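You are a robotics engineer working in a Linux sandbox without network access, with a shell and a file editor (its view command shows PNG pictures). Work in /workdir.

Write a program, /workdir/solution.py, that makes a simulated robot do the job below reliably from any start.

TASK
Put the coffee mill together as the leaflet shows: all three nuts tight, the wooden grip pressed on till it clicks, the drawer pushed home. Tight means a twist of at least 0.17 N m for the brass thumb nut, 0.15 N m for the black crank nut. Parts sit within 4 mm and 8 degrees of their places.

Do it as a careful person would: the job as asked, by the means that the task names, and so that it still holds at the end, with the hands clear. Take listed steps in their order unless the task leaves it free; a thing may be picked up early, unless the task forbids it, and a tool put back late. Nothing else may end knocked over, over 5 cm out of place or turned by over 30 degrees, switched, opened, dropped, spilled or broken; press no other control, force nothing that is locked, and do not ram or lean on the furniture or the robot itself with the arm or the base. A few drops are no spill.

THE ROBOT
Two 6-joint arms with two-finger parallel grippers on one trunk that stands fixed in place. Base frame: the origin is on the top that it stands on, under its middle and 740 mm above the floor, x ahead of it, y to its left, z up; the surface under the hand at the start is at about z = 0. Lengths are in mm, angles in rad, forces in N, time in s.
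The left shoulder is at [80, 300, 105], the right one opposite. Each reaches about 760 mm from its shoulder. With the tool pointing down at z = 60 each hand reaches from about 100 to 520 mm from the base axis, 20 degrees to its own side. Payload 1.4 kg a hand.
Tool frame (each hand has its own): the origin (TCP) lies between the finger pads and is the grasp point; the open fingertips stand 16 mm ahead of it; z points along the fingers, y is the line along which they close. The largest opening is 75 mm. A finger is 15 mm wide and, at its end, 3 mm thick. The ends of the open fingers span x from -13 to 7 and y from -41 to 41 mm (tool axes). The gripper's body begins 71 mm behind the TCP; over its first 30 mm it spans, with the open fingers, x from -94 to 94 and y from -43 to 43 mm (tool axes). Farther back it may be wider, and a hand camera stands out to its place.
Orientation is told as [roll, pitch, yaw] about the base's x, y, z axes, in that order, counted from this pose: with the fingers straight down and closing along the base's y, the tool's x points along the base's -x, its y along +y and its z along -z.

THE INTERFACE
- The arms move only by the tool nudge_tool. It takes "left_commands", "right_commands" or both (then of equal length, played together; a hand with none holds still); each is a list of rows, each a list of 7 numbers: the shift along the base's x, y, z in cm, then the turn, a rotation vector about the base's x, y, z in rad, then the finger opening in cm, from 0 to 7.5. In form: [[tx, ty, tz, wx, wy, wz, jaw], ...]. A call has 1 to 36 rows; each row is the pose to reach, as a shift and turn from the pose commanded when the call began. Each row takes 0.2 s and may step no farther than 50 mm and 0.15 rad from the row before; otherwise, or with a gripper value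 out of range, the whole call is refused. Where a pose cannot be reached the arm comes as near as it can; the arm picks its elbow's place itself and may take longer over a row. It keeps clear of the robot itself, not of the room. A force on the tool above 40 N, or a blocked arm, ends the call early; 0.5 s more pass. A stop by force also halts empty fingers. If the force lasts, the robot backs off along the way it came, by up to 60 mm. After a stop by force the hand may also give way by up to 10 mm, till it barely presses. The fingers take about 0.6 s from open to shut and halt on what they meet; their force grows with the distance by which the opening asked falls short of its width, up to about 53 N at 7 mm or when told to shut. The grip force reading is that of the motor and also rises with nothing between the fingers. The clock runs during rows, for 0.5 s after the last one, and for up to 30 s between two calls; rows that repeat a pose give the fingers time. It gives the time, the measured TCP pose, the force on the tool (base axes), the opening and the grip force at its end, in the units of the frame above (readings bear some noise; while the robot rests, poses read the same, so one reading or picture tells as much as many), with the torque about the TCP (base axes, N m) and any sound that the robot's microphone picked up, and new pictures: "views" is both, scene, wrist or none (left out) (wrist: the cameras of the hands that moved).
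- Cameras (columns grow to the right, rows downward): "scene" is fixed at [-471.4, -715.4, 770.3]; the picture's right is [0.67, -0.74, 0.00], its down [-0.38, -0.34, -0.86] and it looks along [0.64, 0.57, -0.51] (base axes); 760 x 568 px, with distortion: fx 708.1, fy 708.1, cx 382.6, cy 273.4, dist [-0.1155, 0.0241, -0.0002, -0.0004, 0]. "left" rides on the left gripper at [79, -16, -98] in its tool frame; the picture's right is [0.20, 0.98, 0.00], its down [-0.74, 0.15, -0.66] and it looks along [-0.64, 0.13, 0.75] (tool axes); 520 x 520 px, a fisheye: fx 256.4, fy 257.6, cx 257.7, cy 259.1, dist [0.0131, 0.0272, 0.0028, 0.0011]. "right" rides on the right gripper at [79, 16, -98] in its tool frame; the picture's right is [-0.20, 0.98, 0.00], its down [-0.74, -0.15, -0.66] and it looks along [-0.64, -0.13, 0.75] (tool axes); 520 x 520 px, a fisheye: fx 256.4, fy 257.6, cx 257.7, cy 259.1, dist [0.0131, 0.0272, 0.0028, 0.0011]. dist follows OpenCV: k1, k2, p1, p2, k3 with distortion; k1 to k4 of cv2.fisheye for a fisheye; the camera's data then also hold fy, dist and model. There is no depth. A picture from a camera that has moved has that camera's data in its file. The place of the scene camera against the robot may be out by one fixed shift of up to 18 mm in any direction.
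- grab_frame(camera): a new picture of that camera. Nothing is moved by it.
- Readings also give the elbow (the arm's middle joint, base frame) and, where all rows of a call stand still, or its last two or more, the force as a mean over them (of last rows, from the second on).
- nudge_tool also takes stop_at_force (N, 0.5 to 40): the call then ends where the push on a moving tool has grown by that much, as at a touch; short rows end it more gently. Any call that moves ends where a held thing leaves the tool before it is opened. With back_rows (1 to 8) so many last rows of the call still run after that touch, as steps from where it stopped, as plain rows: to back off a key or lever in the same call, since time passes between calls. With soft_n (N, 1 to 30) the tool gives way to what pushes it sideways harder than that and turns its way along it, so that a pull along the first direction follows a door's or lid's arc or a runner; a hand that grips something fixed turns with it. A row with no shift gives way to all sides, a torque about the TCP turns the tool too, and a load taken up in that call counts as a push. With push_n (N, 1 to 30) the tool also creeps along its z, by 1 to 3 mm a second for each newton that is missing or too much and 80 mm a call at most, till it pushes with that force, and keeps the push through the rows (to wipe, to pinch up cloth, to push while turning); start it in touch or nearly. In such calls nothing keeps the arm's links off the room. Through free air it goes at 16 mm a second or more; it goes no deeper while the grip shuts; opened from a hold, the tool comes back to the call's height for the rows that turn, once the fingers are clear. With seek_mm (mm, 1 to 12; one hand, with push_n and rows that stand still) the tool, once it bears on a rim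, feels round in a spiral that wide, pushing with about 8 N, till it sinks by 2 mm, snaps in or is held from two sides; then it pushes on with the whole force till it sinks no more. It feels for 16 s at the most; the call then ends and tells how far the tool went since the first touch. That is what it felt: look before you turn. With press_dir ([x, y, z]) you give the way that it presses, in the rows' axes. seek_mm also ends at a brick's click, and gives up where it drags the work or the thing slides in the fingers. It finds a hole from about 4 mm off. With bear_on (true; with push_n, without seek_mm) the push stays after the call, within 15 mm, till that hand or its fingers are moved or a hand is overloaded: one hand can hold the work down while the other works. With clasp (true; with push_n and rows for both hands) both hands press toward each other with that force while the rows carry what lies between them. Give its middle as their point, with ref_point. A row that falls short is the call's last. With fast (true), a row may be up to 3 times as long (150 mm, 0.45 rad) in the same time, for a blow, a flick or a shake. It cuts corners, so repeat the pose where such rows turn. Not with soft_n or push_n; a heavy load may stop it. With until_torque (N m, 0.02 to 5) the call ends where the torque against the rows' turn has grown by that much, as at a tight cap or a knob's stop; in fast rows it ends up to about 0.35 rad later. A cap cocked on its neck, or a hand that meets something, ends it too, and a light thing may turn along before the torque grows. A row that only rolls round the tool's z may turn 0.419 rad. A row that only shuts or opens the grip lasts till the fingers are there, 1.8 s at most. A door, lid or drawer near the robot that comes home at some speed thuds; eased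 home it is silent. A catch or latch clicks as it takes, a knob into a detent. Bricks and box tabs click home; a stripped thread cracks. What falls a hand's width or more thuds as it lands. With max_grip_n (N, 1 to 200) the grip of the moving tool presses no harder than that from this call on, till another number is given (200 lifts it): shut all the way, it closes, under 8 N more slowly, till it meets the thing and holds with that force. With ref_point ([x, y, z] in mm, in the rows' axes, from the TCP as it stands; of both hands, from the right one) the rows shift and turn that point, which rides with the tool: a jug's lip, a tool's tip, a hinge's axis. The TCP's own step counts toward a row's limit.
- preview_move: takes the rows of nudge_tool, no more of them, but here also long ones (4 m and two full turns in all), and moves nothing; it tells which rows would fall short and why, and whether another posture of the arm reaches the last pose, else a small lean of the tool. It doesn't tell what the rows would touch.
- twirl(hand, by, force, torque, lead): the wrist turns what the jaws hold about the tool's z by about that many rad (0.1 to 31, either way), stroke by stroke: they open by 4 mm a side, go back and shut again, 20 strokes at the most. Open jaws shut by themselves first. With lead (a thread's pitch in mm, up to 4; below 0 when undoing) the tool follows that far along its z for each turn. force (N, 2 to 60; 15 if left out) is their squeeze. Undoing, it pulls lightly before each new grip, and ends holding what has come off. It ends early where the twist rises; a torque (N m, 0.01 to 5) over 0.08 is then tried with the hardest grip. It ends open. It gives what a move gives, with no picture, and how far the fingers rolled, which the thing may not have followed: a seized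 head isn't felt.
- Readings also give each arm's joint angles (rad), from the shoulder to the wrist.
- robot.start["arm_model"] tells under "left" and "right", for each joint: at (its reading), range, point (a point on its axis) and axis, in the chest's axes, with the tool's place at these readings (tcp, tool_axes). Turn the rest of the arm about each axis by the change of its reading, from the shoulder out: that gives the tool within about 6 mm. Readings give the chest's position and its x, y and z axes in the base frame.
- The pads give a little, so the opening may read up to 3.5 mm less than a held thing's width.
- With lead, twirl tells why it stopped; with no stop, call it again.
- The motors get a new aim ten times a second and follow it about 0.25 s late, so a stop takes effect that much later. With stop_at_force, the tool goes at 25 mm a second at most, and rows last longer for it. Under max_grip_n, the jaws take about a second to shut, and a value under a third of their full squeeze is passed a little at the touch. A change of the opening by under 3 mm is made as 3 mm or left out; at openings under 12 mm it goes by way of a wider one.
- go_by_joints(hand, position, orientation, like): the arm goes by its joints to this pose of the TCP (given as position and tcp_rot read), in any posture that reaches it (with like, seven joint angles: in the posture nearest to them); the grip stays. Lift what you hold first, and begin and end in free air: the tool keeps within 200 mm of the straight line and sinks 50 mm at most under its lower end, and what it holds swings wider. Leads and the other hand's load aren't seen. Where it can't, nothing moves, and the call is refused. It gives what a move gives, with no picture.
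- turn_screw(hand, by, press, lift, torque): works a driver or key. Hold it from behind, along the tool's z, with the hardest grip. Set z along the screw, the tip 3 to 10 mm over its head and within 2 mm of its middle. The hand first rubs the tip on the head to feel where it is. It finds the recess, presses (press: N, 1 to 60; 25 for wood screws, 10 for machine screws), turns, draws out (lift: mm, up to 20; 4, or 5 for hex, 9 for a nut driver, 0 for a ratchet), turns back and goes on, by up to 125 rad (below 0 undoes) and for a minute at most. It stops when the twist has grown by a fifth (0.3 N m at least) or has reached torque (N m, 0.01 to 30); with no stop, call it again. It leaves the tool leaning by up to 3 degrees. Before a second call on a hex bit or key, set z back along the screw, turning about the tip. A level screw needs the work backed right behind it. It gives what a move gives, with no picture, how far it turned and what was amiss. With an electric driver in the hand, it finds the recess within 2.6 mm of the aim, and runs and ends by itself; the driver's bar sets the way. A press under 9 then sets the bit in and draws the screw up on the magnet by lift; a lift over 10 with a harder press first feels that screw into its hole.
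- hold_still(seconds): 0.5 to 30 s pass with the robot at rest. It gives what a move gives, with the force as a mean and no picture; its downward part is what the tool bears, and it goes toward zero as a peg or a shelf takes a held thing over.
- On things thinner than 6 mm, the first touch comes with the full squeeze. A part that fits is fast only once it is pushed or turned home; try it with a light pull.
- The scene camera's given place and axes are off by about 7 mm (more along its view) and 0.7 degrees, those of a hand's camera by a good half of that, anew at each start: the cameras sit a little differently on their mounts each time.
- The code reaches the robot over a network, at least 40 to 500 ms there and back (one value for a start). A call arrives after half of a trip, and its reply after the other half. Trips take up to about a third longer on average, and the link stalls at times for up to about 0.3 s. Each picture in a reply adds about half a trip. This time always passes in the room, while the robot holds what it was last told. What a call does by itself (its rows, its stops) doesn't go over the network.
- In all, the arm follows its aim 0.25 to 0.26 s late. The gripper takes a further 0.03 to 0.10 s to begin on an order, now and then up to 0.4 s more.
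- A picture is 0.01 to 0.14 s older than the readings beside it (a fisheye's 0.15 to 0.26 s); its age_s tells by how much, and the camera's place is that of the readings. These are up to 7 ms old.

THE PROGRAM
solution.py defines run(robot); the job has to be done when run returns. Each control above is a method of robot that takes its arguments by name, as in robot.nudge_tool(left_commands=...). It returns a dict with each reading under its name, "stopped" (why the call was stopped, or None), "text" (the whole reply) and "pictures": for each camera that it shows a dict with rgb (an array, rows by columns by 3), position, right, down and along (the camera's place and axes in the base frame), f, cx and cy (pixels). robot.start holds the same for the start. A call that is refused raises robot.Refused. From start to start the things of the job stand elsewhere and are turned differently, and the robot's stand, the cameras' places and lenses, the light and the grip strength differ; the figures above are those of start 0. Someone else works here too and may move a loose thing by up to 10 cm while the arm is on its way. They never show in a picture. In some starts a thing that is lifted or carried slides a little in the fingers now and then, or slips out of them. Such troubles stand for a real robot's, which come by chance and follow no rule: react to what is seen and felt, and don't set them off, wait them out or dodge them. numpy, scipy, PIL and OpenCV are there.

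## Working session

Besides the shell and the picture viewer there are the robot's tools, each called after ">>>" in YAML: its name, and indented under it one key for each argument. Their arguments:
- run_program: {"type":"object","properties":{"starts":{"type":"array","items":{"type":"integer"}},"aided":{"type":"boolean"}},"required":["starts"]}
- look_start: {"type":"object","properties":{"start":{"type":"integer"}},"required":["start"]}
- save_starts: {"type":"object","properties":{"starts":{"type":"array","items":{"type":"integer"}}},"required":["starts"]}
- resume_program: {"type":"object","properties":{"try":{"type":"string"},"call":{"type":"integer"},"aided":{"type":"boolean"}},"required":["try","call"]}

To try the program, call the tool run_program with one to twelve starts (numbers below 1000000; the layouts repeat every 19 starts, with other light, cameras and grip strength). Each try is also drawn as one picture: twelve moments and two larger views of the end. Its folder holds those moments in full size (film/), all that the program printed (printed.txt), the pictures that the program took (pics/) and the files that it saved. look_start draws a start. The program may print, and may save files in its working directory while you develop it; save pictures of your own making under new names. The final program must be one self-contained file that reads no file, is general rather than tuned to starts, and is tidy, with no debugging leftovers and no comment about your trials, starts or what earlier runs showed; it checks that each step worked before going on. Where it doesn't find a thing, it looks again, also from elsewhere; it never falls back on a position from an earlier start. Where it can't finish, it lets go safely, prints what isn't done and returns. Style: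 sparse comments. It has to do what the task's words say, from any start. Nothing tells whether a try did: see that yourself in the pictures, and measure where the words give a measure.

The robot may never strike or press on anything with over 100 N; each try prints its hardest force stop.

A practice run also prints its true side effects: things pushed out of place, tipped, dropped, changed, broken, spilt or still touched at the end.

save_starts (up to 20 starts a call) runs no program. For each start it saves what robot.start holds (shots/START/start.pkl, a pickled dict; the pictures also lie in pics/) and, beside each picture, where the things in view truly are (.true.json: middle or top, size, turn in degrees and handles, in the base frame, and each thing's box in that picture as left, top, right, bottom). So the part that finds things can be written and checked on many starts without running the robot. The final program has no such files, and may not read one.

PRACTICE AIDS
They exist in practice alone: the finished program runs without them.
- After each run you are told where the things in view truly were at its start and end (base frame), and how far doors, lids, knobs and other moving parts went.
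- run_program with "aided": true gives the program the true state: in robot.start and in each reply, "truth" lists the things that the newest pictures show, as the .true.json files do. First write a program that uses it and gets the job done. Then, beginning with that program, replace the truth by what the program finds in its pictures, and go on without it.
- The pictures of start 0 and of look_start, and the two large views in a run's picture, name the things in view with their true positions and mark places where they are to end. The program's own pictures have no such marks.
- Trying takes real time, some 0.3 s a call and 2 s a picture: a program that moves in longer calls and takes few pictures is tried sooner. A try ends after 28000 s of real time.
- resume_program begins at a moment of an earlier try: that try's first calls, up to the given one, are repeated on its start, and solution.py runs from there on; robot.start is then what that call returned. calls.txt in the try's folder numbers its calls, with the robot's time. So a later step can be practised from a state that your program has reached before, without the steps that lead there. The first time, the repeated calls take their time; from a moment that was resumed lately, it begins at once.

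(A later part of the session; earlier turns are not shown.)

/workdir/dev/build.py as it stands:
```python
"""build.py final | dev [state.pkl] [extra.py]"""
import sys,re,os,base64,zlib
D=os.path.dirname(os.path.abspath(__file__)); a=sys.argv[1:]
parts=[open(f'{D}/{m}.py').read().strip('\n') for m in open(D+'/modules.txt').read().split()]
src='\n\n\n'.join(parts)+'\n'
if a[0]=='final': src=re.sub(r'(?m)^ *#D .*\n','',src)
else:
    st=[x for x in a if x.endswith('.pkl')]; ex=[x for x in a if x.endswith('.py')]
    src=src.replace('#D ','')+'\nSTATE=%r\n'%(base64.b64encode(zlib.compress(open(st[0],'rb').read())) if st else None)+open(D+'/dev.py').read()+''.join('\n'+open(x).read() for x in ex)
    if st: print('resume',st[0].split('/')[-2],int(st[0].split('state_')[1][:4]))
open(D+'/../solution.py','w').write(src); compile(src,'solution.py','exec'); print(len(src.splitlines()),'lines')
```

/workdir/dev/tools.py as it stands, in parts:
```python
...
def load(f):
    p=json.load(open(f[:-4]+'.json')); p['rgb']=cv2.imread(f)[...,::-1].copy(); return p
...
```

```bash
cd /workdir/dev; cat survey.py; python build.py dev; python -c "import ast;ast.parse(open('../solution.py').read())"; ls ../runs | tail -3
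```

```text
# Heading from the shoulder, distance, height, tilt, lean and roll of the right hand; the left one mirrors them.
SURVEY = [(0, 290, 200, 14, 0, 0), (-12, 170, 195, 12, 0, 0), (15, 210, 195, 10, -6, -75), (22, 330, 195, 18, -8, -60),
          (38, 400, 190, 24, 0, 0), (48, 330, 205, 38, 12, 20), (58, 240, 200, 12, 0, 0), (45, 260, 195, 10, 8, 70),
          (12, 300, 195, 14, 10, 65)]
UNKNOWN = [block(-300, 900, -900, 900, -50, 0), block(100, 420, -200, 520, 0, 125), block(480, 900, -300, 420, 0, 270)]
HAND_PLAY = vec(2, 2, 1.5, 0.007, 0.007, 0.007)
MILL_PLAY = vec(3, 3, 0.02)
HELD_PLAY = vec(1.5, 0.4, 1.0, 0.015, 0.08, 0.02)
PIVOTS = dict(spindle=(0, 0, 0), crank=(0, 0, 6))
CRANK_PLAY = vec(0.5, 0.5, 0.3, 0.025, 0.025, 0.04)
Sight = namedtuple('Sight', 'view score')
LOOSE = 'hopper drawer cover dish spindle ring crank washer nut1 nut2 cap bush grip'.split()


def survey_pose(side, heading, distance, height, tilt, lean, roll):
    s = 1 if side == 'right' else -1
    heading, tilt, lean, roll = np.radians([s * heading, tilt, s * lean, s * roll])
    return pose(rz(heading) @ ry(-tilt) @ rx(lean) @ DOWN @ rz(-roll),
                shoulder(side) * [1, 1, 0] + rz(heading) @ vec(distance, 0, height))


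def parked(side):
    return vec(0.75 if side == 'left' else -0.75, -0.25, 1.55, 1.2, 0, 0)


def middle(name, T):
    return apply(T, SHAPES[kind(name)].middle)


def tilt_of(T):
    return np.arccos(np.clip(T[2, 2], -1, 1))


def tidy(name, T):
    """A round thing's pose with its y axis level."""
    if LOOKS[kind(name)][2]:
        return T
    return pose(rz(np.arctan2(T[1, 2], T[0, 2])) @ ry(tilt_of(T)), T[:3, 3])


def slipped(arm, view):
    """The grasp that fits the picture best, among those that a slide in the fingers may have led to."""
    shape, down, found = SHAPES[kind(arm.held)], -arm.tool[2, :3], []
    for slide in (0, 4, -4, 8, 13):
        for turn in np.array([0, -1, 1, -2, 2]) * min(5 / shape.radius, 0.22):
            part = moved(inv(arm.grasp), np.r_[slide * down, 0, turn, 0], vec(0, 0, 6))
            f = fit([(view, shape)], lambda x: [inv(arm.mount) @ moved(part, x, vec(0, 0, 6))], HELD_PLAY, reaches=(5, 3, 2))
            found.append((f.score[0] - 0.1 * bool(slide or turn), part if found else None, f.x))
    _, part, x = max(found, key=lambda f: f[0])
    #D note('slipped', sorted([round(f[0], 2) for f in found])[-3:], found[0][0], part is not None and change(inv(arm.grasp), moved(part, x, vec(0, 0, 6))))
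    return arm.grasp if part is None else inv(moved(part, x, vec(0, 0, 6)))


def best_guess(view, name, guesses, play):
    """The merit and the pose of the guess from which a part fits the view best."""
    def tried(T):
        f = fit([(view, SHAPES[name])], lambda x: [inv(view.C) @ moved(T, x)], play, reaches=(6, 3, 2))
        return (f.score[0] - 0.2) * f.seen[0] ** 0.5, moved(T, f.x)

    found = [tried(T) for T in guesses]
    #D note('guesses', name, np.array(sorted(f[0] for f in found)[::-1][:6]))
    return max(found, key=lambda f: f[0])


class Lookout:
    """Both arms, and what their cameras find."""

    def __init__(self, robot):
        self.robot, self.readings = robot, dict(robot.start)
        self.arms = [Arm(robot, side, self.readings) for side in ('right', 'left')]
        self.world, self.sweeps = None, 0

    def other(self, arm):
        return self.arms[arm is self.arms[0]]

    def scene(self, *without):
        return self.world.fixed() + self.world.bulk(*without) if self.world else UNKNOWN

    def obstacles(self, arm, *without):
        other = self.other(arm)
        return Obstacles(self.scene(arm.held, *without) + other.bulk(other.q, other.gap))

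    def airspace(self, arm):
        """The obstacles for travel, which keeps above low things wherever they may have been put."""
        return Obstacles(self.obstacles(arm).items + [block(-400, 1000, -900, 900, -60, 28)])

    def park(self, arm):
        if np.abs(arm.q - parked(arm.side)).max() > 0.1:
            arm.travel(parked(arm.side), self.airspace(arm))

    def use(self, arm):
        self.park(self.other(arm))
        return arm

    def nearest(self, point):
        return min(self.arms, key=lambda arm: np.linalg.norm(point - shoulder(arm.side)))

    def sweep(self, arm):
        self.use(arm)
        views, aside = [], (0, 9, -8)[self.sweeps // 2 % 3]
        self.sweeps += 1
        for k, (heading, *place) in enumerate(SURVEY):
            arm.jaw = (75, 50, 30)[k % 3]
            q = arm.solve(survey_pose(arm.side, heading + aside, *place))
            if margin(q) > 0 and arm.route(q, self.obstacles(arm)):
                arm.travel(q, self.obstacles(arm), look=True)
                views.append(arm.snap())
        return views

    def survey(self):
        views, first = [], {arm: [] for arm in self.arms}
        if not self.sweeps:
            first = {arm: [arm.view()] for arm in self.arms}
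            for arm in self.arms:
                arm.play([vec(-10, 0, 12, 0, 0, 0), vec(-20, 0, 40, 0, -0.12, 0), vec(-30, 0, 70, 0, -0.24, 0)])
        for arm in self.arms:
            seen = first[arm] + self.sweep(arm)
            fit_mount(arm, seen[:7])
            views += map(arm.prepare, seen)
        marks = [(SHAPES['board'], T) for T in rough_calibration(views, self.arms)]
        world = World(calibrate(views, self.arms, marks, (8, 5, 3, 2))[0])
        mills = search('body', views, world, *world.region())
        if not mills:
            raise Trouble('the mill was not found')
        marks = [(SHAPES['board'], T) for T in world.boards] + [(SHAPES['body'], mills[0].pose)]
        *boards, mill = calibrate(views, self.arms, marks, (10, 8, 5, 3, 2, 2))[0]
        world = World(boards)
        world.put_mill(face_studs(flat(*mill[:2, 3], heading_of(mill)), best_views(views, middle('body', mill), 14)))
        world.home, world.bases = world.things['body'], [placed([item], arm.base)[0] for item, arm in zip(BASES.items, self.arms)]
        for view in views:
            view.screens = [(SHAPES['body'], inv(view.C) @ world.things['body'])]
        world.things['leaflet'] = find_leaflet(views, world).pose
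        for name in LOOSE:
            found = search(kind(name), views, world, *world.region(), hints=[world.cup] * (name == 'spindle'))
            #D note(name, found and (found[0].edge, middle(name, found[0].pose), np.degrees(tilt_of(found[0].pose))))
            if found and found[0].edge > 0.33:
                world.things[name] = tidy(name, found[0].pose)
        self.world = world
        self.face_drawer(views)

    def face_drawer(self, views):
        """Settles on which of its two possible sides the mill has the drawer's opening."""
        ways = [self.world.things['body'] @ pose(rz(turn)) for turn in (0, np.pi)]
        for attempt in range(5):
            votes = [(shows_opening(T, view), k) for k, T in enumerate(ways) for view in views]
            votes = [k if seen else 1 - k for seen, k in votes if seen is not None]
            if votes:
                return self.world.put_mill(ways[int(np.mean(votes) > 0.5)])
            T = min(ways, key=lambda T: -T[0, 1])
            point = apply(T, (0, -75, 22))
            arm = self.nearest(point) if attempt % 2 == 0 else self.other(self.nearest(point))
            views = [self.look_at(arm, point, views[-1:], lambda eye: 12 * max(0.55 - facing(T, eye), 0)).view]
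        raise Trouble("the drawer's opening was not found")

    def look_at(self, arm, point, before=(), rate=lambda eye: 0, far=165, **free):
        """Observes a point from a place unlike those of the views before."""
        def cost(option):
            alike = [unit(option[2] - point) @ unit(view.C[:3, 3] - point) for view in before]
            return option[0] + rate(option[2]) + 12 * max([a - 0.8 for a in alike] + [0])

        obstacles = self.airspace(self.use(arm))
        for _, q, _ in sorted(look_poses(arm, point, obstacles, far), key=cost)[:6]:
            arm.jaw = arm.jaw if arm.held else 75
            if arm.route(q, obstacles):
                arm.travel(q, obstacles, look=True)
                return self.observe(arm, **free)
        raise Trouble(f'the {arm.side} hand cannot look there')

    def observe(self, arm, boards=True, slip=0.5, search=False, **free):
        """Takes a picture and fits to it the hand's place, the mill's, the held part's, and those of the free things.

        Each free thing comes with how far it may have moved."""
        world, before = self.world, arm.drift
        arm.drift = np.eye(4)
        view, tool, other = arm.picture(), arm.tool, self.other(arm)
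        view.screens = [(FINGER, inv(view.C) @ other.tool @ np.diag([1, s, 1, 1]) @ pose(p=(0, other.gap / 2, 0))) for s in (1, -1)]
        if search:
            arm.grasp = slipped(arm, view)
        if 'crank' in world.fitted:
            world.turn_crank(0, 0.5)
            free = {'crank': CRANK_PLAY, **free}
        free = {name: np.diag(play) if play.ndim == 1 else play for name, play in free.items()}
        mill, part, hand = world.things['body'], inv(arm.grasp), tool[:3, 3]
        seats = {name: seat for name, seat in dict(world.fitted, body=np.eye(4)).items() if world.shows(name)}
        loose = {name: world.things[name] for name in free if name not in seats}
        marks = [*zip(('board1', 'board2'), world.boards), ('cup', shifted(world.cup, -BOARD * UP))] * boards
        names = [*seats, *loose, *(name for name, _ in marks), *[arm.held] * bool(arm.held)]
        slots = {name: slice(16 + 6 * k, 22 + 6 * k) for k, name in enumerate(free)}

        def own(name, T, x):
            pivot = PIVOTS.get(name, SHAPES[kind(name)].middle)
            return moved(T, free[name] @ x[slots[name]], apply(T, pivot)) if name in free else T

        def state(x):
            base = moved(mill, (*x[6:8], 0, 0, 0, x[8]))
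            things = {name: own(name, T, x) for name, T in [*((name, base @ seat) for name, seat in seats.items()), *loose.items()]}
            if 'grip' in seats:
                things['grip'] = own('grip', things['crank'] @ inv(seats['crank']) @ seats['grip'], x)
            return moved(np.eye(4), x, hand), things, moved(part, x[9:15], vec(0, 0, 6))

        def poses(x):
            drift, things, in_hand = state(x)
            inward, held = inv(drift @ view.C), inv(arm.mount) @ in_hand
            held[:3, 3] *= 1 + x[15]
            return [inward @ T for T in [*things.values(), *(T for _, T in marks)]] + [held] * bool(arm.held)

        size = 0.25 / SHAPES[kind(arm.held)].radius if arm.held else 1
        prior = np.r_[HAND_PLAY, MILL_PLAY * (0.01 if other.held else 1), HELD_PLAY * slip, size, np.ones(6 * len(free))]
        start = np.r_[change(tool, before @ tool) * 0.7, np.zeros(len(prior) - 6)]
        found = fit([(view, SHAPES[kind(name)]) for name in names], poses, prior, start, (9, 6, 4, 2, 2))
        arm.drift, things, in_hand = state(found.x)
        arm.grasp, view.C = inv(in_hand), arm.drift @ view.C
        world.update(things)
        view.screens = [(SHAPES['body'], inv(view.C) @ world.things['body']), (SHAPES['cup'], inv(view.C) @ shifted(world.cup, -BOARD * UP))]
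        score = {name: value if seen > 15 else None for name, value, seen in zip(names, found.score, found.seen)}
        #D note('obs', found.x[:6], 'mill', found.x[6:9], *([arm.held, found.x[9:15], found.x[15] * 100] if arm.held else []), *[(n, free[n] @ found.x[k]) for n, k in slots.items()], ' '.join('%s:%d' % (n[:3], v * 100) for n, v in score.items() if v is not None))
        #D last = arm.held or (list(free) or [0])[-1]
        #D last and show(view, {**{n: world.things[n] for n in [*seats, *loose] if n != last}, last: arm.part if arm.held else world.things[last]}, 'obs')
        return Sight(view, score)

    def watch(self, arm, poses, point):
        """Has the other hand look at a point from the side, clear of the arm at these poses. Returns whether it can."""
        helper, own = self.other(arm), unit(point - apply(poses[-1], arm.mount[:3, 3]))
        space = self.airspace(helper)
        obstacles = Obstacles(space.items + [item for T in poses for item in arm.bulk(arm.solve(T), arm.gap + 10)])

        def cost(option):
            ray = unit(point - option[2])
            return option[0] + 8 * (own @ ray) ** 2 + 6 * ray[2] ** 2

        helper.jaw = 75
        for _, q, _ in sorted(look_poses(helper, point, obstacles, 175, (20, 35, 50, 65), (10, 25, 39)), key=cost)[:5]:
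            if helper.route(q, space):
                helper.travel(q, space, look=True)
                #D note('watch', helper.side, apply(helper.tool, helper.mount[:3, 3]) - point, own)
                return True
        return False

    def cross_check(self, arm):
        """Has the other hand's camera measure the held part along the line of sight of the camera that rides with it."""
        name, part, across = arm.held, arm.part, arm.tool[:3, 1]
        ray = unit(part[:3, 3] - apply(arm.tool, arm.mount[:3, 3]))
        axes = np.c_[ray, across, np.cross(ray, across)]
        self.world.things[name] = part
        play = np.kron(np.eye(2), axes) * [2.5, 0.3, 0.4, 0.006, 0.03, 0.006]
        score = self.observe(self.other(arm), False, **{name: play}).score[name]
        part = self.world.things.pop(name)
        if (score or 0) > 0.22:
            arm.grasp = inv(part) @ arm.tool

    def locate_mill(self, sure=0.3):
        """Makes sure that the mill is where it was, and finds it again if it is not."""
        world, views, was = self.world, [], self.world.things['body']
        centre = middle('body', was)
        near = self.nearest(centre)
        for arm in (near, self.other(near), near):
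            sight = self.look_at(arm, centre + 30 * UP, views, far=260)
            if (sight.score['body'] or 0) > sure:
                return
            sight.view.screens = []
            views.append(sight.view)
        found = search('body', views, World(world.boards), centre - 160, centre + 160)
        if not found or found[0].edge < 0.3:
            raise Trouble('the mill was not found')
        T = found[0].pose
        world.put_mill(flat(*T[:2, 3], heading_of(was) + wrap(heading_of(T) - heading_of(was), np.pi / 2)))

    def locate(self, name):
        """Looks for a loose thing where it was, then round about, then all over the table."""
        world, views = self.world, []
        T = world.things.get(name)
        if T is not None:
            centre = middle(name, T)
            for reach in (45, 130, 130):
                views.append(self.look_at(self.nearest(centre), centre, views).view)
                found = search(kind(name), views, world.without(name), centre - reach, centre + reach, [T], 5)
                #D note('locate', name, [(round(f.edge, 2), round(f.merit, 1), int(np.degrees(tilt_of(f.pose)))) for f in found[:4]])
                #D found and show(views[-1], {name: found[0].pose}, 'locate')
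                if found and found[0].edge > 0.37:
                    world.things[name] = tidy(name, found[0].pose)
                    return world.things[name]
        world.things.pop(name, None)
        for arm in self.arms:
            views += map(arm.prepare, self.sweep(arm))
        found = search(kind(name), views, world, *world.region())
        if not found or found[0].edge < 0.33:
            raise Trouble(f'the {LABELS[kind(name)]} was not found')
        world.things[name] = tidy(name, found[0].pose)
        return world.things[name]
2580 lines
036_start3
037_start3
038_start6
```

>>> run_program:
  starts: [19,20,23,24,25,26,27,28,30,31,33,34]
  aided: true

```text
start 19: the simulator could not run this start; take another

start 20: the simulator could not run this start; take another

start 23: the program ran to its end; ended at 1769 s after 475 calls; force stops 0; side effects: mill crank is still touched; picture: runs/039_start23/film.png
truly, at the start (base frame, mm): coffee mill body middle [331.0, 137.0, 49.0], turned -88.0 degrees; ring burr middle [227.0, 265.0, 15.0], turned 41.0 degrees; burr spindle middle [280.0, 345.0, 64.0], turned -90.0 degrees; copper hopper middle [463.0, 236.0, 30.0], turned -93.0 degrees; spindle bush middle [385.0, -25.0, 17.0], turned -90.0 degrees; hopper cover middle [327.0, -60.0, 15.0], turned -90.0 degrees; mill crank middle [412.0, -114.0, 21.0], turned -84.0 degrees; brass washer middle [330.0, -195.0, 18.0], turned -90.0 degrees; grounds drawer middle [303.0, 422.0, 31.0], turned -90.0 degrees; brass thumb nut middle [231.0, -33.0, 18.0], turned 101.0 degrees; brass thumb nut middle [429.0, -14.0, 18.0], turned -133.0 degrees; black crank nut middle [263.0, -185.0, 20.0], turned 146.0 degrees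; wooden crank grip middle [350.0, 17.0, 18.0], turned 59.0 degrees; table football ball middle [372.0, -334.0, 22.0], turned 76.0 degrees; small ball dish middle [372.0, -334.0, 10.0], turned -104.0 degrees; burr board middle [330.0, 350.0, 17.0], turned -90.0 degrees
truly, at the end (base frame, mm): coffee mill body middle [331.0, 137.0, 49.0], turned -88.0 degrees; burr spindle middle [331.0, 137.0, 118.0], turned 161.0 degrees; copper hopper middle [332.0, 137.0, 110.0], turned -43.0 degrees; spindle bush middle [332.0, 137.0, 135.0], turned -72.0 degrees; hopper cover middle [332.0, 137.0, 143.0], turned -65.0 degrees; mill crank middle [344.0, 96.0, 200.0], turned -74.0 degrees; brass washer middle [330.0, -195.0, 18.0], turned -90.0 degrees; grounds drawer middle [304.0, 422.0, 31.0], turned -90.0 degrees; brass thumb nut middle [282.0, 182.0, 98.0], turned 147.0 degrees; brass thumb nut middle [380.0, 92.0, 98.0], turned -115.0 degrees; wooden crank grip middle [350.0, 17.0, 18.0], turned 59.0 degrees; burr board middle [330.0, 350.0, 17.0], turned -90.0 degrees; coffee mill leaflet middle [611.0, 144.0, 133.0], turned -88.0 degrees; crank board middle [330.0, -110.0, 10.0], turned -90.0 degrees
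Stopped because the left arm cannot reach there. Not done: crank, washer, crank nut, wooden grip, pointing the crank, drawer
The hands could not be cleared away: the left arm cannot reach there
475 calls; ['171 the left hand was stopped: out of reach', '454 the left hand was stopped: out of reach', '474 the left arm was stopped on its way: out of reach', '475 the left arm cannot reach there', '475 the left arm cannot reach there', '475 the left arm cannot reach there', '475 the left arm cannot reach there']

start 24: the program ran to its end; ended at 2908 s after 1054 calls; force stops 0; side effects: none; picture: runs/039_start24/film.png
truly, at the start (base frame, mm): coffee mill body middle [319.0, 115.0, 49.0], turned -23.0 degrees; ring burr middle [269.0, 248.0, 16.0], turned 17.0 degrees; burr spindle middle [280.0, 345.0, 64.0], turned -90.0 degrees; copper hopper middle [404.0, 398.0, 34.0], turned -157.0 degrees; spindle bush middle [233.0, -161.0, 17.0], turned 87.0 degrees; hopper cover middle [325.0, -64.0, 15.0], turned -92.0 degrees; mill crank middle [420.0, -105.0, 20.0], turned 36.0 degrees; brass washer middle [323.0, -199.0, 18.0], turned -92.0 degrees; grounds drawer middle [219.0, 433.0, 30.0], turned 75.0 degrees; brass thumb nut middle [262.0, -43.0, 18.0], turned 42.0 degrees; brass thumb nut middle [262.0, -87.0, 18.0], turned -92.0 degrees; black crank nut middle [247.0, -206.0, 20.0], turned 10.0 degrees; wooden crank grip middle [338.0, -145.0, 21.0], turned 78.0 degrees; table football ball middle [341.0, -307.0, 22.0], turned 64.0 degrees; small ball dish middle [341.0, -307.0, 10.0], turned -116.0 degrees; burr board middle [330.0, 350.0, 17.0], turned -90.0 degrees
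truly, at the end (base frame, mm): coffee mill body middle [319.0, 115.0, 49.0], turned -23.0 degrees; ring burr middle [319.0, 115.0, 92.0], turned 40.0 degrees; burr spindle middle [319.0, 115.0, 118.0], turned -129.0 degrees; copper hopper middle [320.0, 115.0, 110.0], turned -158.0 degrees; spindle bush middle [173.0, -40.0, 9.0], turned -51.0 degrees; hopper cover middle [325.0, -64.0, 15.0], turned -92.0 degrees; mill crank middle [420.0, -105.0, 20.0], turned 36.0 degrees; brass washer middle [323.0, -199.0, 18.0], turned -92.0 degrees; grounds drawer middle [219.0, 433.0, 30.0], turned 75.0 degrees; brass thumb nut middle [381.0, 139.0, 98.0], turned 90.0 degrees; brass thumb nut middle [257.0, 90.0, 98.0], turned -58.0 degrees; black crank nut middle [247.0, -206.0, 20.0], turned 10.0 degrees; wooden crank grip middle [338.0, -145.0, 21.0], turned 78.0 degrees; red-striped towel middle [396.0, 571.0, 20.0], its own corners [[491.0, 648.0, 2.0], [424.0, 563.0, 1.0], [333.0, 493.0, 1.0], [349.0, 680.0, 1.0]], 24% lying open; burr board middle [330.0, 350.0, 17.0], turned -90.0 degrees; table football ball middle [341.0, -307.0, 22.0], turned 64.0 degrees
Stopped because the bush does not go down. Not done: bush, cover, crank, washer, crank nut, wooden grip, pointing the crank, drawer
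1054 calls; ['162 the left arm cannot reach there', '527 the bush does not go down', '542 the bush is no longer where it was seen', '790 the bush does not go down', '803 the bush is no longer where it was seen', '919 the bush does not go down', '1045 the bush does not go down']

start 25: the simulator could not run this start; take another

start 26: the program ran to its end; ended at 347 s after 113 calls; force stops 0; side effects: mill spindle is still touched; picture: runs/039_start26/film.png
truly, at the start (base frame, mm): coffee mill body middle [310.0, 170.0, 49.0], turned -90.0 degrees; ring burr middle [295.0, 276.0, 15.0], turned 8.0 degrees; burr spindle middle [280.0, 395.0, 64.0], turned -90.0 degrees; copper hopper middle [426.0, 363.0, 34.0], turned -86.0 degrees; spindle bush middle [295.0, 85.0, 12.0], turned 180.0 degrees; hopper cover middle [327.0, -10.0, 15.0], turned -90.0 degrees; mill crank middle [390.0, -77.0, 23.0], turned -90.0 degrees; brass washer middle [330.0, -145.0, 18.0], turned -90.0 degrees; grounds drawer middle [304.0, 472.0, 31.0], turned -90.0 degrees; brass thumb nut middle [256.0, -96.0, 18.0], turned -160.0 degrees; brass thumb nut middle [268.0, 6.0, 18.0], turned -83.0 degrees; black crank nut middle [243.0, 69.0, 12.0], turned -166.0 degrees; wooden crank grip middle [265.0, -150.0, 26.0], turned -90.0 degrees; table football ball middle [487.0, -219.0, 22.0], turned 125.0 degrees; small ball dish middle [487.0, -219.0, 10.0], turned -55.0 degrees; burr board middle [330.0, 400.0, 17.0], turned -90.0 degrees
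truly, at the end (base frame, mm): coffee mill body middle [310.0, 170.0, 49.0], turned -90.0 degrees; ring burr middle [310.0, 169.0, 92.0], turned -3.0 degrees; burr spindle middle [315.0, 165.0, 154.0], turned -145.0 degrees; copper hopper middle [426.0, 363.0, 34.0], turned -86.0 degrees; spindle bush middle [295.0, 85.0, 12.0], turned 180.0 degrees; hopper cover middle [327.0, -10.0, 15.0], turned -90.0 degrees; mill crank middle [390.0, -77.0, 23.0], turned -90.0 degrees; brass washer middle [330.0, -145.0, 18.0], turned -90.0 degrees; grounds drawer middle [304.0, 472.0, 31.0], turned -90.0 degrees; brass thumb nut middle [256.0, -96.0, 18.0], turned -160.0 degrees; brass thumb nut middle [268.0, 6.0, 18.0], turned -83.0 degrees; black crank nut middle [243.0, 69.0, 12.0], turned -166.0 degrees; crank board middle [330.0, -60.0, 10.0], turned -90.0 degrees; coffee mill leaflet middle [598.0, 166.0, 133.0], turned -86.0 degrees; burr board middle [330.0, 400.0, 17.0], turned -90.0 degrees; table football ball middle [487.0, -219.0, 22.0], turned 125.0 degrees
Stopped because the left arm cannot reach there. Not done: spindle, hopper, first thumb nut, second thumb nut, bush, cover, crank, washer, crank nut, wooden grip, pointing the crank, drawer
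The hands could not be cleared away: the left arm cannot reach there
113 calls; ['112 the left hand was stopped: out of reach', '113 the left arm cannot reach there', '113 the left arm cannot reach there', '113 the left arm cannot reach there', '113 the left arm cannot reach there', '113 the left arm cannot reach there']

start 27: the simulator could not run this start; take another

start 28: the program ran to its end; ended at 866 s after 240 calls; force stops 0; side effects: mill nut0 is still touched; picture: runs/039_start28/film.png
truly, at the start (base frame, mm): coffee mill body middle [209.0, 121.0, 49.0], turned -92.0 degrees; ring burr middle [148.0, 247.0, 16.0], turned 61.0 degrees; burr spindle middle [180.0, 345.0, 64.0], turned -90.0 degrees; copper hopper middle [280.0, 256.0, 34.0], turned 169.0 degrees; spindle bush middle [290.0, 18.0, 9.0], turned 140.0 degrees; hopper cover middle [212.0, -14.0, 15.0], turned -110.0 degrees; mill crank middle [317.0, -176.0, 19.0], turned -150.0 degrees; brass washer middle [230.0, -195.0, 18.0], turned -90.0 degrees; grounds drawer middle [204.0, 422.0, 31.0], turned -90.0 degrees; brass thumb nut middle [129.0, 19.0, 10.0], turned -44.0 degrees; brass thumb nut middle [165.0, -85.0, 18.0], turned -90.0 degrees; black crank nut middle [328.0, -35.0, 20.0], turned 171.0 degrees; wooden crank grip middle [166.0, -129.0, 21.0], turned 4.0 degrees; table football ball middle [269.0, -328.0, 22.0], turned 65.0 degrees; small ball dish middle [269.0, -328.0, 10.0], turned -115.0 degrees; burr board middle [230.0, 350.0, 17.0], turned -90.0 degrees
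truly, at the end (base frame, mm): coffee mill body middle [209.0, 121.0, 49.0], turned -92.0 degrees; ring burr middle [208.0, 120.0, 92.0], turned 86.0 degrees; burr spindle middle [209.0, 121.0, 118.0], turned 162.0 degrees; copper hopper middle [209.0, 121.0, 110.0], turned 134.0 degrees; spindle bush middle [290.0, 18.0, 9.0], turned 140.0 degrees; hopper cover middle [212.0, -14.0, 15.0], turned -110.0 degrees; mill crank middle [317.0, -176.0, 19.0], turned -150.0 degrees; brass washer middle [230.0, -195.0, 18.0], turned -90.0 degrees; grounds drawer middle [204.0, 422.0, 31.0], turned -90.0 degrees; brass thumb nut middle [165.0, 166.0, 121.0], turned -110.0 degrees; brass thumb nut middle [255.0, 73.0, 98.0], turned -63.0 degrees; black crank nut middle [328.0, -35.0, 20.0], turned 171.0 degrees; burr board middle [230.0, 350.0, 17.0], turned -90.0 degrees; table football ball middle [269.0, -328.0, 22.0], turned 65.0 degrees; small ball dish middle [269.0, -328.0, 10.0], turned -115.0 degrees; crank board middle [230.0, -110.0, 10.0], turned -90.0 degrees
Stopped because there is no place to put the thumb nut down. Not done: second thumb nut, bush, cover, crank, washer, crank nut, wooden grip, pointing the crank, drawer
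The hands could not be cleared away: there is no place to put the thumb nut down
240 calls; ['29 the ring burr slipped out of the fingers', '239 the right arm was stopped on its way: out of reach', '240 there is no place to put the thumb nut down', '240 there is no place to put the thumb nut down', '240 there is no place to put the thumb nut down', '240 there is no place to put the thumb nut down', '240 there is no place to put the thumb nut down']

start 30: the program ran to its end; ended at 2028 s after 628 calls; force stops 0; side effects: mill crank is still touched; picture: runs/039_start30/film.png
truly, at the start (base frame, mm): coffee mill body middle [301.0, 63.0, 49.0], turned -176.0 degrees; ring burr middle [269.0, 184.0, 16.0], turned -27.0 degrees; burr spindle middle [230.0, 295.0, 64.0], turned -90.0 degrees; copper hopper middle [435.0, 304.0, 26.0], turned -118.0 degrees; spindle bush middle [323.0, -96.0, 17.0], turned 2.0 degrees; hopper cover middle [205.0, -70.0, 15.0], turned 37.0 degrees; mill crank middle [346.0, -177.0, 23.0], turned -90.0 degrees; brass washer middle [286.0, -245.0, 18.0], turned -90.0 degrees; grounds drawer middle [254.0, 372.0, 31.0], turned -90.0 degrees; brass thumb nut middle [282.0, -49.0, 18.0], turned 131.0 degrees; brass thumb nut middle [305.0, -174.0, 18.0], turned 33.0 degrees; black crank nut middle [384.0, -189.0, 20.0], turned 85.0 degrees; wooden crank grip middle [241.0, -255.0, 21.0], turned -92.0 degrees; table football ball middle [347.0, -358.0, 22.0], turned 117.0 degrees; small ball dish middle [347.0, -358.0, 10.0], turned -63.0 degrees; burr board middle [280.0, 300.0, 17.0], turned -90.0 degrees
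truly, at the end (base frame, mm): coffee mill body middle [301.0, 63.0, 49.0], turned -176.0 degrees; burr spindle middle [301.0, 63.0, 118.0], turned 140.0 degrees; copper hopper middle [301.0, 64.0, 110.0], turned -131.0 degrees; hopper cover middle [301.0, 64.0, 143.0], turned 61.0 degrees; mill crank middle [286.0, 27.0, 183.0], turned -115.0 degrees; brass washer middle [287.0, -245.0, 18.0], turned -90.0 degrees; grounds drawer middle [254.0, 372.0, 31.0], turned -90.0 degrees; brass thumb nut middle [258.0, 13.0, 98.0], turned -180.0 degrees; brass thumb nut middle [345.0, 114.0, 98.0], turned 56.0 degrees; black crank nut middle [383.0, -190.0, 20.0], turned 85.0 degrees; wooden crank grip middle [241.0, -255.0, 21.0], turned -92.0 degrees; coffee mill leaflet middle [545.0, -29.0, 133.0], turned -81.0 degrees; table football ball middle [347.0, -358.0, 22.0], turned 117.0 degrees; burr board middle [280.0, 300.0, 17.0], turned -90.0 degrees; crank board middle [286.0, -160.0, 10.0], turned -90.0 degrees; small ball dish middle [347.0, -358.0, 10.0], turned -63.0 degrees
Stopped because the left arm cannot reach there. Not done: crank, washer, crank nut, wooden grip, pointing the crank, drawer
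The hands could not be cleared away: the left arm cannot reach there
628 calls; ['67 the spindle was not found', '89 the spindle was not found', '111 the spindle was not found', '133 the spindle was not found', '347 the left arm cannot reach there', '600 the left arm cannot reach there', "628 the crank does not drop onto the spindle's square", '628 the left arm cannot reach there', '628 the left arm cannot reach there', '628 the left arm cannot reach there', '628 the left arm cannot reach there']

start 31: the program ran to its end; ended at 3273 s after 876 calls; force stops 0; side effects: none; picture: runs/039_start31/film.png
truly, at the start (base frame, mm): coffee mill body middle [273.0, 174.0, 49.0], turned -96.0 degrees; ring burr middle [263.0, 319.0, 16.0], turned 77.0 degrees; burr spindle middle [230.0, 395.0, 64.0], turned -90.0 degrees; copper hopper middle [402.0, 308.0, 31.0], turned -87.0 degrees; spindle bush middle [207.0, 39.0, 17.0], turned 81.0 degrees; hopper cover middle [277.0, -10.0, 15.0], turned -90.0 degrees; mill crank middle [391.0, -78.0, 18.0], turned -17.0 degrees; brass washer middle [280.0, -145.0, 18.0], turned -90.0 degrees; grounds drawer middle [253.0, 472.0, 31.0], turned -90.0 degrees; brass thumb nut middle [259.0, -107.0, 18.0], turned -169.0 degrees; brass thumb nut middle [354.0, -17.0, 18.0], turned 91.0 degrees; black crank nut middle [215.0, -95.0, 20.0], turned -90.0 degrees; wooden crank grip middle [215.0, -150.0, 26.0], turned -90.0 degrees; table football ball middle [361.0, -262.0, 22.0], turned 104.0 degrees; small ball dish middle [361.0, -262.0, 10.0], turned -76.0 degrees; burr board middle [280.0, 400.0, 17.0], turned -90.0 degrees
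truly, at the end (base frame, mm): coffee mill body middle [273.0, 174.0, 49.0], turned -96.0 degrees; burr spindle middle [273.0, 174.0, 118.0], turned -168.0 degrees; copper hopper middle [273.0, 174.0, 110.0], turned -51.0 degrees; hopper cover middle [272.0, 175.0, 143.0], turned -59.0 degrees; mill crank middle [322.0, 343.0, 21.0], turned -1.0 degrees; brass washer middle [280.0, -145.0, 18.0], turned -90.0 degrees; grounds drawer middle [253.0, 472.0, 31.0], turned -90.0 degrees; brass thumb nut middle [231.0, 225.0, 98.0], turned -122.0 degrees; brass thumb nut middle [315.0, 122.0, 98.0], turned 100.0 degrees; black crank nut middle [215.0, -95.0, 20.0], turned -90.0 degrees; wooden crank grip middle [215.0, -150.0, 26.0], turned -90.0 degrees; burr board middle [279.0, 400.0, 17.0], turned -90.0 degrees; red-striped towel middle [346.0, 621.0, 20.0], its own corners [[441.0, 698.0, 2.0], [374.0, 613.0, 1.0], [283.0, 543.0, 1.0], [299.0, 730.0, 1.0]], 24% lying open; table football ball middle [361.0, -262.0, 22.0], turned 104.0 degrees; small ball dish middle [361.0, -262.0, 10.0], turned -76.0 degrees; teal t-shirt middle [107.0, -810.0, 32.0], its own corners (two of the hem, then the upper outer ends) [[-56.0, -788.0, 10.0], [4.0, -775.0, 58.0], [72.0, -748.0, 64.0], [6.0, -736.0, 29.0]], the middle of its top edge [92.0, -720.0, 60.0], 18% lying open
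solution.py:1918: RuntimeWarning: invalid value encountered in arccos
  note('shift', name, tilt, '->', plan.arm.side, spot, plan.grasp.tilt, plan.cost, np.degrees(np.arccos(-plan.pick[2, 2])), np.degrees(np.arccos(-plan.place[2, 2])), np.degrees(tilt_of(plan.place @ inv(plan.grasp.pose))))
Stopped because the crank could not be stood up. Not done: crank, washer, crank nut, wooden grip, pointing the crank, drawer
876 calls; ['30 the right arm was stopped on its way: out of reach', '441 the crank was missed', '532 the crank could not be stood up', '618 the crank could not be stood up', '703 the crank could not be stood up', '788 the crank could not be stood up', '875 the crank could not be stood up']

start 33: the program ran to its end; ended at 1192 s after 305 calls; force stops 0; side effects: none; picture: runs/039_start33/film.png
truly, at the start (base frame, mm): coffee mill body middle [259.0, 75.0, 49.0], turned -84.0 degrees; burr spindle middle [234.0, 295.0, 64.0], turned -89.0 degrees; copper hopper middle [401.0, 228.0, 31.0], turned -88.0 degrees; spindle bush middle [375.0, -66.0, 17.0], turned -177.0 degrees; hopper cover middle [277.0, -110.0, 15.0], turned -90.0 degrees; mill crank middle [340.0, -177.0, 23.0], turned -90.0 degrees; brass washer middle [280.0, -245.0, 18.0], turned -90.0 degrees; grounds drawer middle [256.0, 373.0, 31.0], turned -89.0 degrees; brass thumb nut middle [218.0, -95.0, 18.0], turned 28.0 degrees; brass thumb nut middle [424.0, -175.0, 10.0], turned 26.0 degrees; black crank nut middle [130.0, -197.0, 12.0], turned 100.0 degrees; wooden crank grip middle [143.0, -283.0, 13.0], turned 137.0 degrees; table football ball middle [392.0, -347.0, 22.0], turned 60.0 degrees; small ball dish middle [392.0, -347.0, 10.0], turned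 -120.0 degrees; burr board middle [284.0, 301.0, 17.0], turned -89.0 degrees; crank board middle [280.0, -160.0, 10.0], turned -90.0 degrees
truly, at the end (base frame, mm): coffee mill body middle [259.0, 75.0, 49.0], turned -84.0 degrees; ring burr middle [259.0, 76.0, 92.0], turned -76.0 degrees; burr spindle middle [258.0, 75.0, 118.0], turned -165.0 degrees; copper hopper middle [258.0, 76.0, 110.0], turned 141.0 degrees; spindle bush middle [375.0, -65.0, 17.0], turned -177.0 degrees; hopper cover middle [278.0, -109.0, 15.0], turned -90.0 degrees; mill crank middle [341.0, -176.0, 23.0], turned -90.0 degrees; brass washer middle [281.0, -244.0, 18.0], turned -90.0 degrees; grounds drawer middle [256.0, 373.0, 31.0], turned -89.0 degrees; brass thumb nut middle [310.0, 33.0, 98.0], turned 67.0 degrees; brass thumb nut middle [210.0, -191.0, 21.0], turned 11.0 degrees; black crank nut middle [130.0, -197.0, 12.0], turned 100.0 degrees; wooden crank grip middle [143.0, -283.0, 13.0], turned 137.0 degrees; red-striped towel middle [346.0, 521.0, 20.0], its own corners [[441.0, 598.0, 2.0], [374.0, 513.0, 1.0], [283.0, 443.0, 1.0], [299.0, 630.0, 1.0]], 24% lying open; table football ball middle [392.0, -347.0, 22.0], turned 60.0 degrees; small ball dish middle [392.0, -347.0, 10.0], turned -120.0 degrees
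Stopped because the right arm was stopped on its way: stopped in row 16 (right hand): the arm was blocked; the commanded pose is now the measured one. Not done: second thumb nut, bush, cover, crank, washer, crank nut, wooden grip, pointing the crank, drawer
305 calls; ['277 the right hand was stopped: stopped in row 3 (right hand): t', '282 the right arm was stopped on its way: stopped in row 15 (rig', '287 the right arm was stopped on its way: stopped in row 16 (rig', '293 the right hand was stopped: stopped in row 3 (right hand): t', '299 the right hand was stopped: stopped in row 3 (right hand): t', '304 the right arm was stopped on its way: stopped in row 16 (rig']

start 34: the simulator could not run this start; take another
```

```bash
cd /workdir/dev; for s in 23 26 28 30 31; do echo "== $s"; grep -n "out of reach" ../runs/039_start$s/trace.txt | cut -c1-520; done
```

```text
== 23
171:171 nudge_tool left (6, [0.03, 0.09, 3.11, 0.0, 0.0, 0.0, 3.18]) {'views': 'wrist', 'stop_at_force': 22} [387.2, 82.7, 149.5] [-4.1, 1.6, -3.6] [-0.16, -0.23, -0.03] 31.7 None {'left hand out of reach, approached as far as the arm can': 'row 5 (row 5: joint 4 at its end (1 is at the shoulder); short by 8.0 mm and 0.0 rad)'}
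454:454 nudge_tool left (6, [-0.22, 0.21, 2.91, 0.01, 0.02, 0.0, 2.76]) {'views': 'wrist', 'stop_at_force': 22} [335.5, 128.2, 188.2] [1.3, -0.7, 0.5] [-0.03, -0.16, 0.02] 27.6 None {'left hand out of reach, approached as far as the arm can': 'row 4 (row 4: joint 4 at its end (1 is at the shoulder); short by 4.0 mm and 0.0 rad)'}
474:474 nudge_tool left (36, [9.69, 33.85, 12.88, -0.04, 0.14, 0.66, 7.5]) {'views': 'none'} [153.3, 177.5, 471.1] [1.0, -1.2, -2.0] [0.01, 0.0, -0.06] 74.6 None {'left hand out of reach, approached as far as the arm can': 'row 16 (row 16: joint 4 at its end (1 is at the shoulder); short by 13.0 mm and 0.07 rad)'}
== 26
112:112 nudge_tool left (4, [-0.15, 0.01, 1.23, 0.01, 0.01, -0.0, 0.0]) {'views': 'wrist', 'stop_at_force': 22} [316.0, 160.3, 169.8] [2.3, -0.5, -0.2] [-0.03, 0.01, 0.0] 9.0 None {'left hand out of reach, approached as far as the arm can': 'row 1 (row 1: joint 4 at its end (1 is at the shoulder); short by 4.0 mm and 0.017 rad)'}
== 28
239:239 nudge_tool right (24, [-11.94, 52.96, -12.81, 0.24, -0.56, 2.01, 7.5]) {'views': 'wrist'} [218.6, 6.4, 146.8] [0.6, 1.9, 1.8] [-0.08, 0.02, -0.02] 74.8 None {'right hand out of reach, approached as far as the arm can': 'row 19 (row 19: the arm would meet the other arm; short by 7.0 mm and 0.017 rad)'}
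== 30
== 31
30:30 nudge_tool right (32, [7.93, 59.45, -10.56, 0.09, -0.36, 3.01, 7.5]) {'views': 'wrist'} [377.3, 101.4, 172.3] [-6.5, -2.2, -4.2] [0.37, -0.49, -0.03] 75.0 None {'right hand out of reach, approached as far as the arm can': 'row 30 (row 30: the arm would meet the other arm; short by 6.0 mm and 0.017 rad)'}
```

```bash
cd /workdir/dev; sed -n 1,112p kin.py | grep -n "" | sed -n 40,112p | cut -d: -f2-
```

```text
def rz(a):
    c, s = np.cos(a), np.sin(a)
    return np.array([[c, -s, 0], [s, c, 0], [0, 0, 1]])


def wrap(a, period=2 * np.pi):
    return (a + period / 2) % period - period / 2


def pose(R=np.eye(3), p=(0, 0, 0)):
    T = np.eye(4)
    T[:3, :3], T[:3, 3] = R, p
    return T


def apply(T, pts):
    return np.asarray(pts, float) @ T[:3, :3].T + T[:3, 3]


def heading_of(T):
    return np.arctan2(T[1, 0], T[0, 0])


def shoulder(side):
    return vec(60, 300 if side == 'left' else -300, 105)


def forward(side, q):
    A = rz(q[0])
    elbow = shoulder(side) + A @ (vec(20, 0, 0) + ry(q[1]) @ vec(0, 0, 264))
    pitch = elbow + A @ ry(q[1] + q[2]) @ vec(-60, 0, 245)
    B = A @ ry(q[1] + q[2] + q[3])
    R = B @ rx(q[4]) @ rz(q[5])
    return pose(R, pitch + 74 * B[:, 2] + R @ WRIST_TO_TCP)


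def inverse(side, T):
    R = T[:3, :3]
    w = T[:3, 3] - R @ WRIST_TO_TCP - shoulder(side)
    q1 = np.arctan2(w[1], w[0])
    L = rz(-q1) @ R
    q5 = -np.arcsin(np.clip(L[1, 2], -1, 1))
    s = np.arctan2(L[0, 2], L[2, 2]) % (2 * np.pi)
    q6 = np.arctan2(L[1, 0], L[1, 1])
    r, z = np.hypot(w[0], w[1]) - 20 - 74 * np.sin(s), w[2] - 74 * np.cos(s)
    a, b = 264.0, np.hypot(60, 245)
    c = (r * r + z * z - a * a - b * b) / (2 * a * b)
    if abs(c) > 0.995:
        return None
    bend = np.arccos(c)
    q2 = np.arctan2(r, z) - np.arctan2(b * np.sin(bend), a + b * c)
    q3 = bend + np.arctan2(60, 245)
    return vec(q1, q2, q3, s - q2 - q3, q5, q6)


def margin(q):
    return -9.0 if q is None else min((q - Q_LOW).min(), (Q_HIGH - q).min())


def hand_frame(yaw, tilt=0.0, roll=0.0):
    return rz(yaw) @ ry(-tilt) @ DOWN @ rz(roll)


def read_pose(r, side):
    return pose(Rotation.from_euler('xyz', r[side + '_tcp_rot']).as_matrix() @ DOWN, r[side + '_position'])


def read_joints(r, side):
    a = r[side + '_joint angles']
    s = -1 if side == 'left' else 1
    return vec(s * a[0], a[1], a[3], a[4], s * (a[5] - np.pi / 2), s * a[6])
```

```bash
cd /workdir/dev; sed -n 1,25p kin.py; cat lg; ./lg 039_start26 220 | tail -32
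```

```text
import numpy as np
import cv2
from collections import namedtuple
from functools import lru_cache
from numpy.linalg import inv
from scipy.spatial import ConvexHull
from scipy.spatial.transform import Rotation

UP = np.array([0.0, 0.0, 1.0])
DOWN = np.diag([-1.0, 1.0, -1.0])
WRIST_TO_TCP = np.array([44.0, 0.0, 166.3])
Q_LOW = np.array([-2.5, -1.5, 0.06, -1.53, -1.5, -2.05])
Q_HIGH = np.array([2.5, 2.03, 3.0, 1.53, 1.5, 2.05])


def vec(*a):
    return np.array(a, float)


def unit(v):
    return v / np.linalg.norm(v)


def rot(w):
    return cv2.Rodrigues(np.asarray(w, float))[0]
#!/bin/bash
# lg RUN [width] [from] [to]: log without obs lines (OBS=1 keeps them)
cat /workdir/runs/$1*/log.txt | sed 's/np.float64//g; s/  */ /g; s/\.00//g; s/stopped in row \([0-9]*\) (\(left\|right\) hand)/stop\1/' | awk -v a=${3:-0} -v b=${4:-99999} '/^\[[0-9]+\]/{n=substr($1,2)+0} n>=a&&n<=b' | { [ -n "$OBS" ] && cat || grep -v -E "\] obs |slipped"; } | grep -v "turn [1-9].*None" | cut -c1-${2:-200}
[82] at [0.41 0.45 7.08] 0.72 [-0.30 0 -0.30] [([310 170 99] [90 108] -4 1)]
[84] at [0.97 0.53 6.59] 0.47 [-0.40 0.20 -0.80] [([311 170 99] [90 107] -3 1)]
[86] at [-0.47 -2.07 -0.54] 10.35 [0.80 3.20 8.20] [([310 169 95] [86 104] -3 2)]
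[89] check ring 0.57 [ 0.63 -0.45 0.42] 3.17 [([310 169 92] [84 100] -3 0)]
[89] ===== 2 spindle
[89] ---- checkpoint step2
[91] locate spindle [(0.46 2.60 1) (0.46 2.60 0) (0.45 2.50 0) (0.45 2.50 0)]
[91] plan spindle left 0.77 11.41 10 [-1.42 0. 71.81]
[96] gripped spindle 9 9.80 [-1.3 -0.61 -0.5 ][-0.3 0.1 0.2]
[96] in hand [ 1.31 0.34 -2.02][-0.3 0.4 0.1] -0.09
[98] at mill 0.53
[99] watch right [-104.58 -191.68 -3.86] [ 0.52 -0.19 -0.83]
[101] at [ 1.08 -1.77 43.34] 0.27 [-2.40 0.10 -2.90] [([309 167 160] [103 217] -145 5)]
[103] at [-2.78 1.58 43.16] 2.06 [1.30 -1.70 -1.60] [([308 170 160] [103 217] -145 6)]
[105] at [ 0.92 0.37 41.87] 1.65 [-3.30 1.40 -2.50] [([311 168 158] [101 216] -145 8)]
[107] at [-1.13 0.67 39.66] 2.38 [-2.40 1.90 -3.80] [([311 168 157] [99 215] -145 10)]
[109] at [ 1.9 -1.56 36.52] 1.03 [-2.70 2.10 -2.50] [([314 166 154] [96 212] -145 12)]
[111] at [ 2.25 -2.25 37.61] 0.75 [-1 1.20 -1.60] [([315 165 154] [96 212] -145 12)]
[111] HELD UP
[112] TROUBLE the left hand was stopped: out of reach
[112] ---- checkpoint trouble
[113] TROUBLE the left arm cannot reach there
[113] ---- checkpoint trouble
[113] TROUBLE the left arm cannot reach there
[113] ---- checkpoint trouble
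[113] TROUBLE the left arm cannot reach there
[113] ---- checkpoint trouble
[113] TROUBLE the left arm cannot reach there
[113] ---- checkpoint trouble
[113] TROUBLE the left arm cannot reach there
[113] ---- checkpoint trouble
[113] ---- checkpoint end
```

```bash
cd /workdir/dev; cat > /tmp/q.py <<'E'
import pickle,sys,numpy as np
np.set_printoptions(precision=3,suppress=True,linewidth=200)
for run,calls in (('039_start26',[109,110,111,112,113]),('039_start23',[171,454,474,475])):
    M=pickle.load(open('../runs/%s/moves.pkl'%run,'rb'))
    for m in M:
        if m[0] in calls: print(run,m[0],m[1],'q0',m[2][0],'goal',m[2][-1],'max q4',m[2][:,3].max(),'orders max',m[3][:,3].max(),'got',m[4],'lead',m[5])
s=pickle.load(open('../shots/0/start.pkl','rb')) if 0 else None
E
python /tmp/q.py; ls ../shots | head -3; python - <<'E'
import pickle,glob
s=pickle.load(open(glob.glob('/workdir/shots/*/start.pkl')[0],'rb'))
for j in s['arm_model']['left']['joints'] if isinstance(s['arm_model']['left'],dict) and 'joints' in s['arm_model']['left'] else s['arm_model']['left']: print(j)
E
```

```text
039_start26 110 left q0 [-0.499  0.256  1.36   1.525  0.014  0.061] goal [-0.499  0.254  1.371  1.517  0.014  0.061] max q4 1.5252261106976182 orders max 1.534226110697618 got [-0.502  0.257  1.355  1.523  0.012  0.06 ] lead [ 0.001  0.003 -0.003  0.009 -0.004  0.009]
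039_start26 112 left q0 [-0.502  0.257  1.356  1.523  0.012  0.06 ] goal [-0.502  0.265  1.307  1.563  0.012  0.06 ] max q4 1.5633936833508912 orders max 1.5723936833508911 got [-0.502  0.256  1.356  1.524  0.012  0.06 ] lead [ 0.003 -0.006  0.018 -0.015 -0.002  0.009]
039_start26 113 right q0 [ 0.986 -0.02   2.319 -0.255 -0.1    0.064] goal [ 0.985 -0.084  2.226 -0.098 -0.1    0.064] max q4 -0.09792235279955488 orders max -0.08892235279955489 got [ 0.98  -0.085  2.225 -0.1   -0.105  0.064] lead [ 0.002  0.002 -0.003 -0.006 -0.008  0.009]
039_start23 171 left q0 [-0.55   0.408  1.309  1.43   0.344  1.754] goal [-0.55   0.43   1.158  1.56   0.344  1.754] max q4 1.5599912889263121 orders max 1.568991288926312 got [-0.547  0.417  1.204  1.48   0.344  1.753] lead [-0.002  0.003  0.003  0.002 -0.008 -0.006]
039_start23 454 left q0 [-0.5    0.141  1.478  1.436  0.369  1.419] goal [-0.499  0.173  1.32   1.564  0.369  1.42 ] max q4 1.5643578751943517 orders max 1.5733578751943516 got [-0.498  0.164  1.378  1.501  0.369  1.423] lead [ 0.001 -0.003  0.003 -0.009 -0.002  0.01 ]
039_start23 474 left q0 [-1.287 -0.611  2.145  0.976 -1.032 -1.009] goal [ 0.75 -0.25  1.55  1.2   0.    0.  ] max q4 1.4558122709076855 orders max 1.4648122709076854 got [ 0.214 -0.544  0.982  1.554  0.962 -0.123] lead [-0.002 -0.003  0.003 -0.009 -0.008  0.01 ]
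039_start23 475 right q0 [ 0.818  0.602  0.975  1.023 -0.755 -0.787] goal [ 0.817  0.648  0.791  1.162 -0.756 -0.789] max q4 1.1624898884134094 orders max 1.1714898884134093 got [ 0.815  0.643  0.796  1.154 -0.756 -0.787] lead [ 0.001 -0.008  0.013 -0.015  0.008  0.009]
0
1
10
at
range
point
axis
slides
tcp
tool_axes
```

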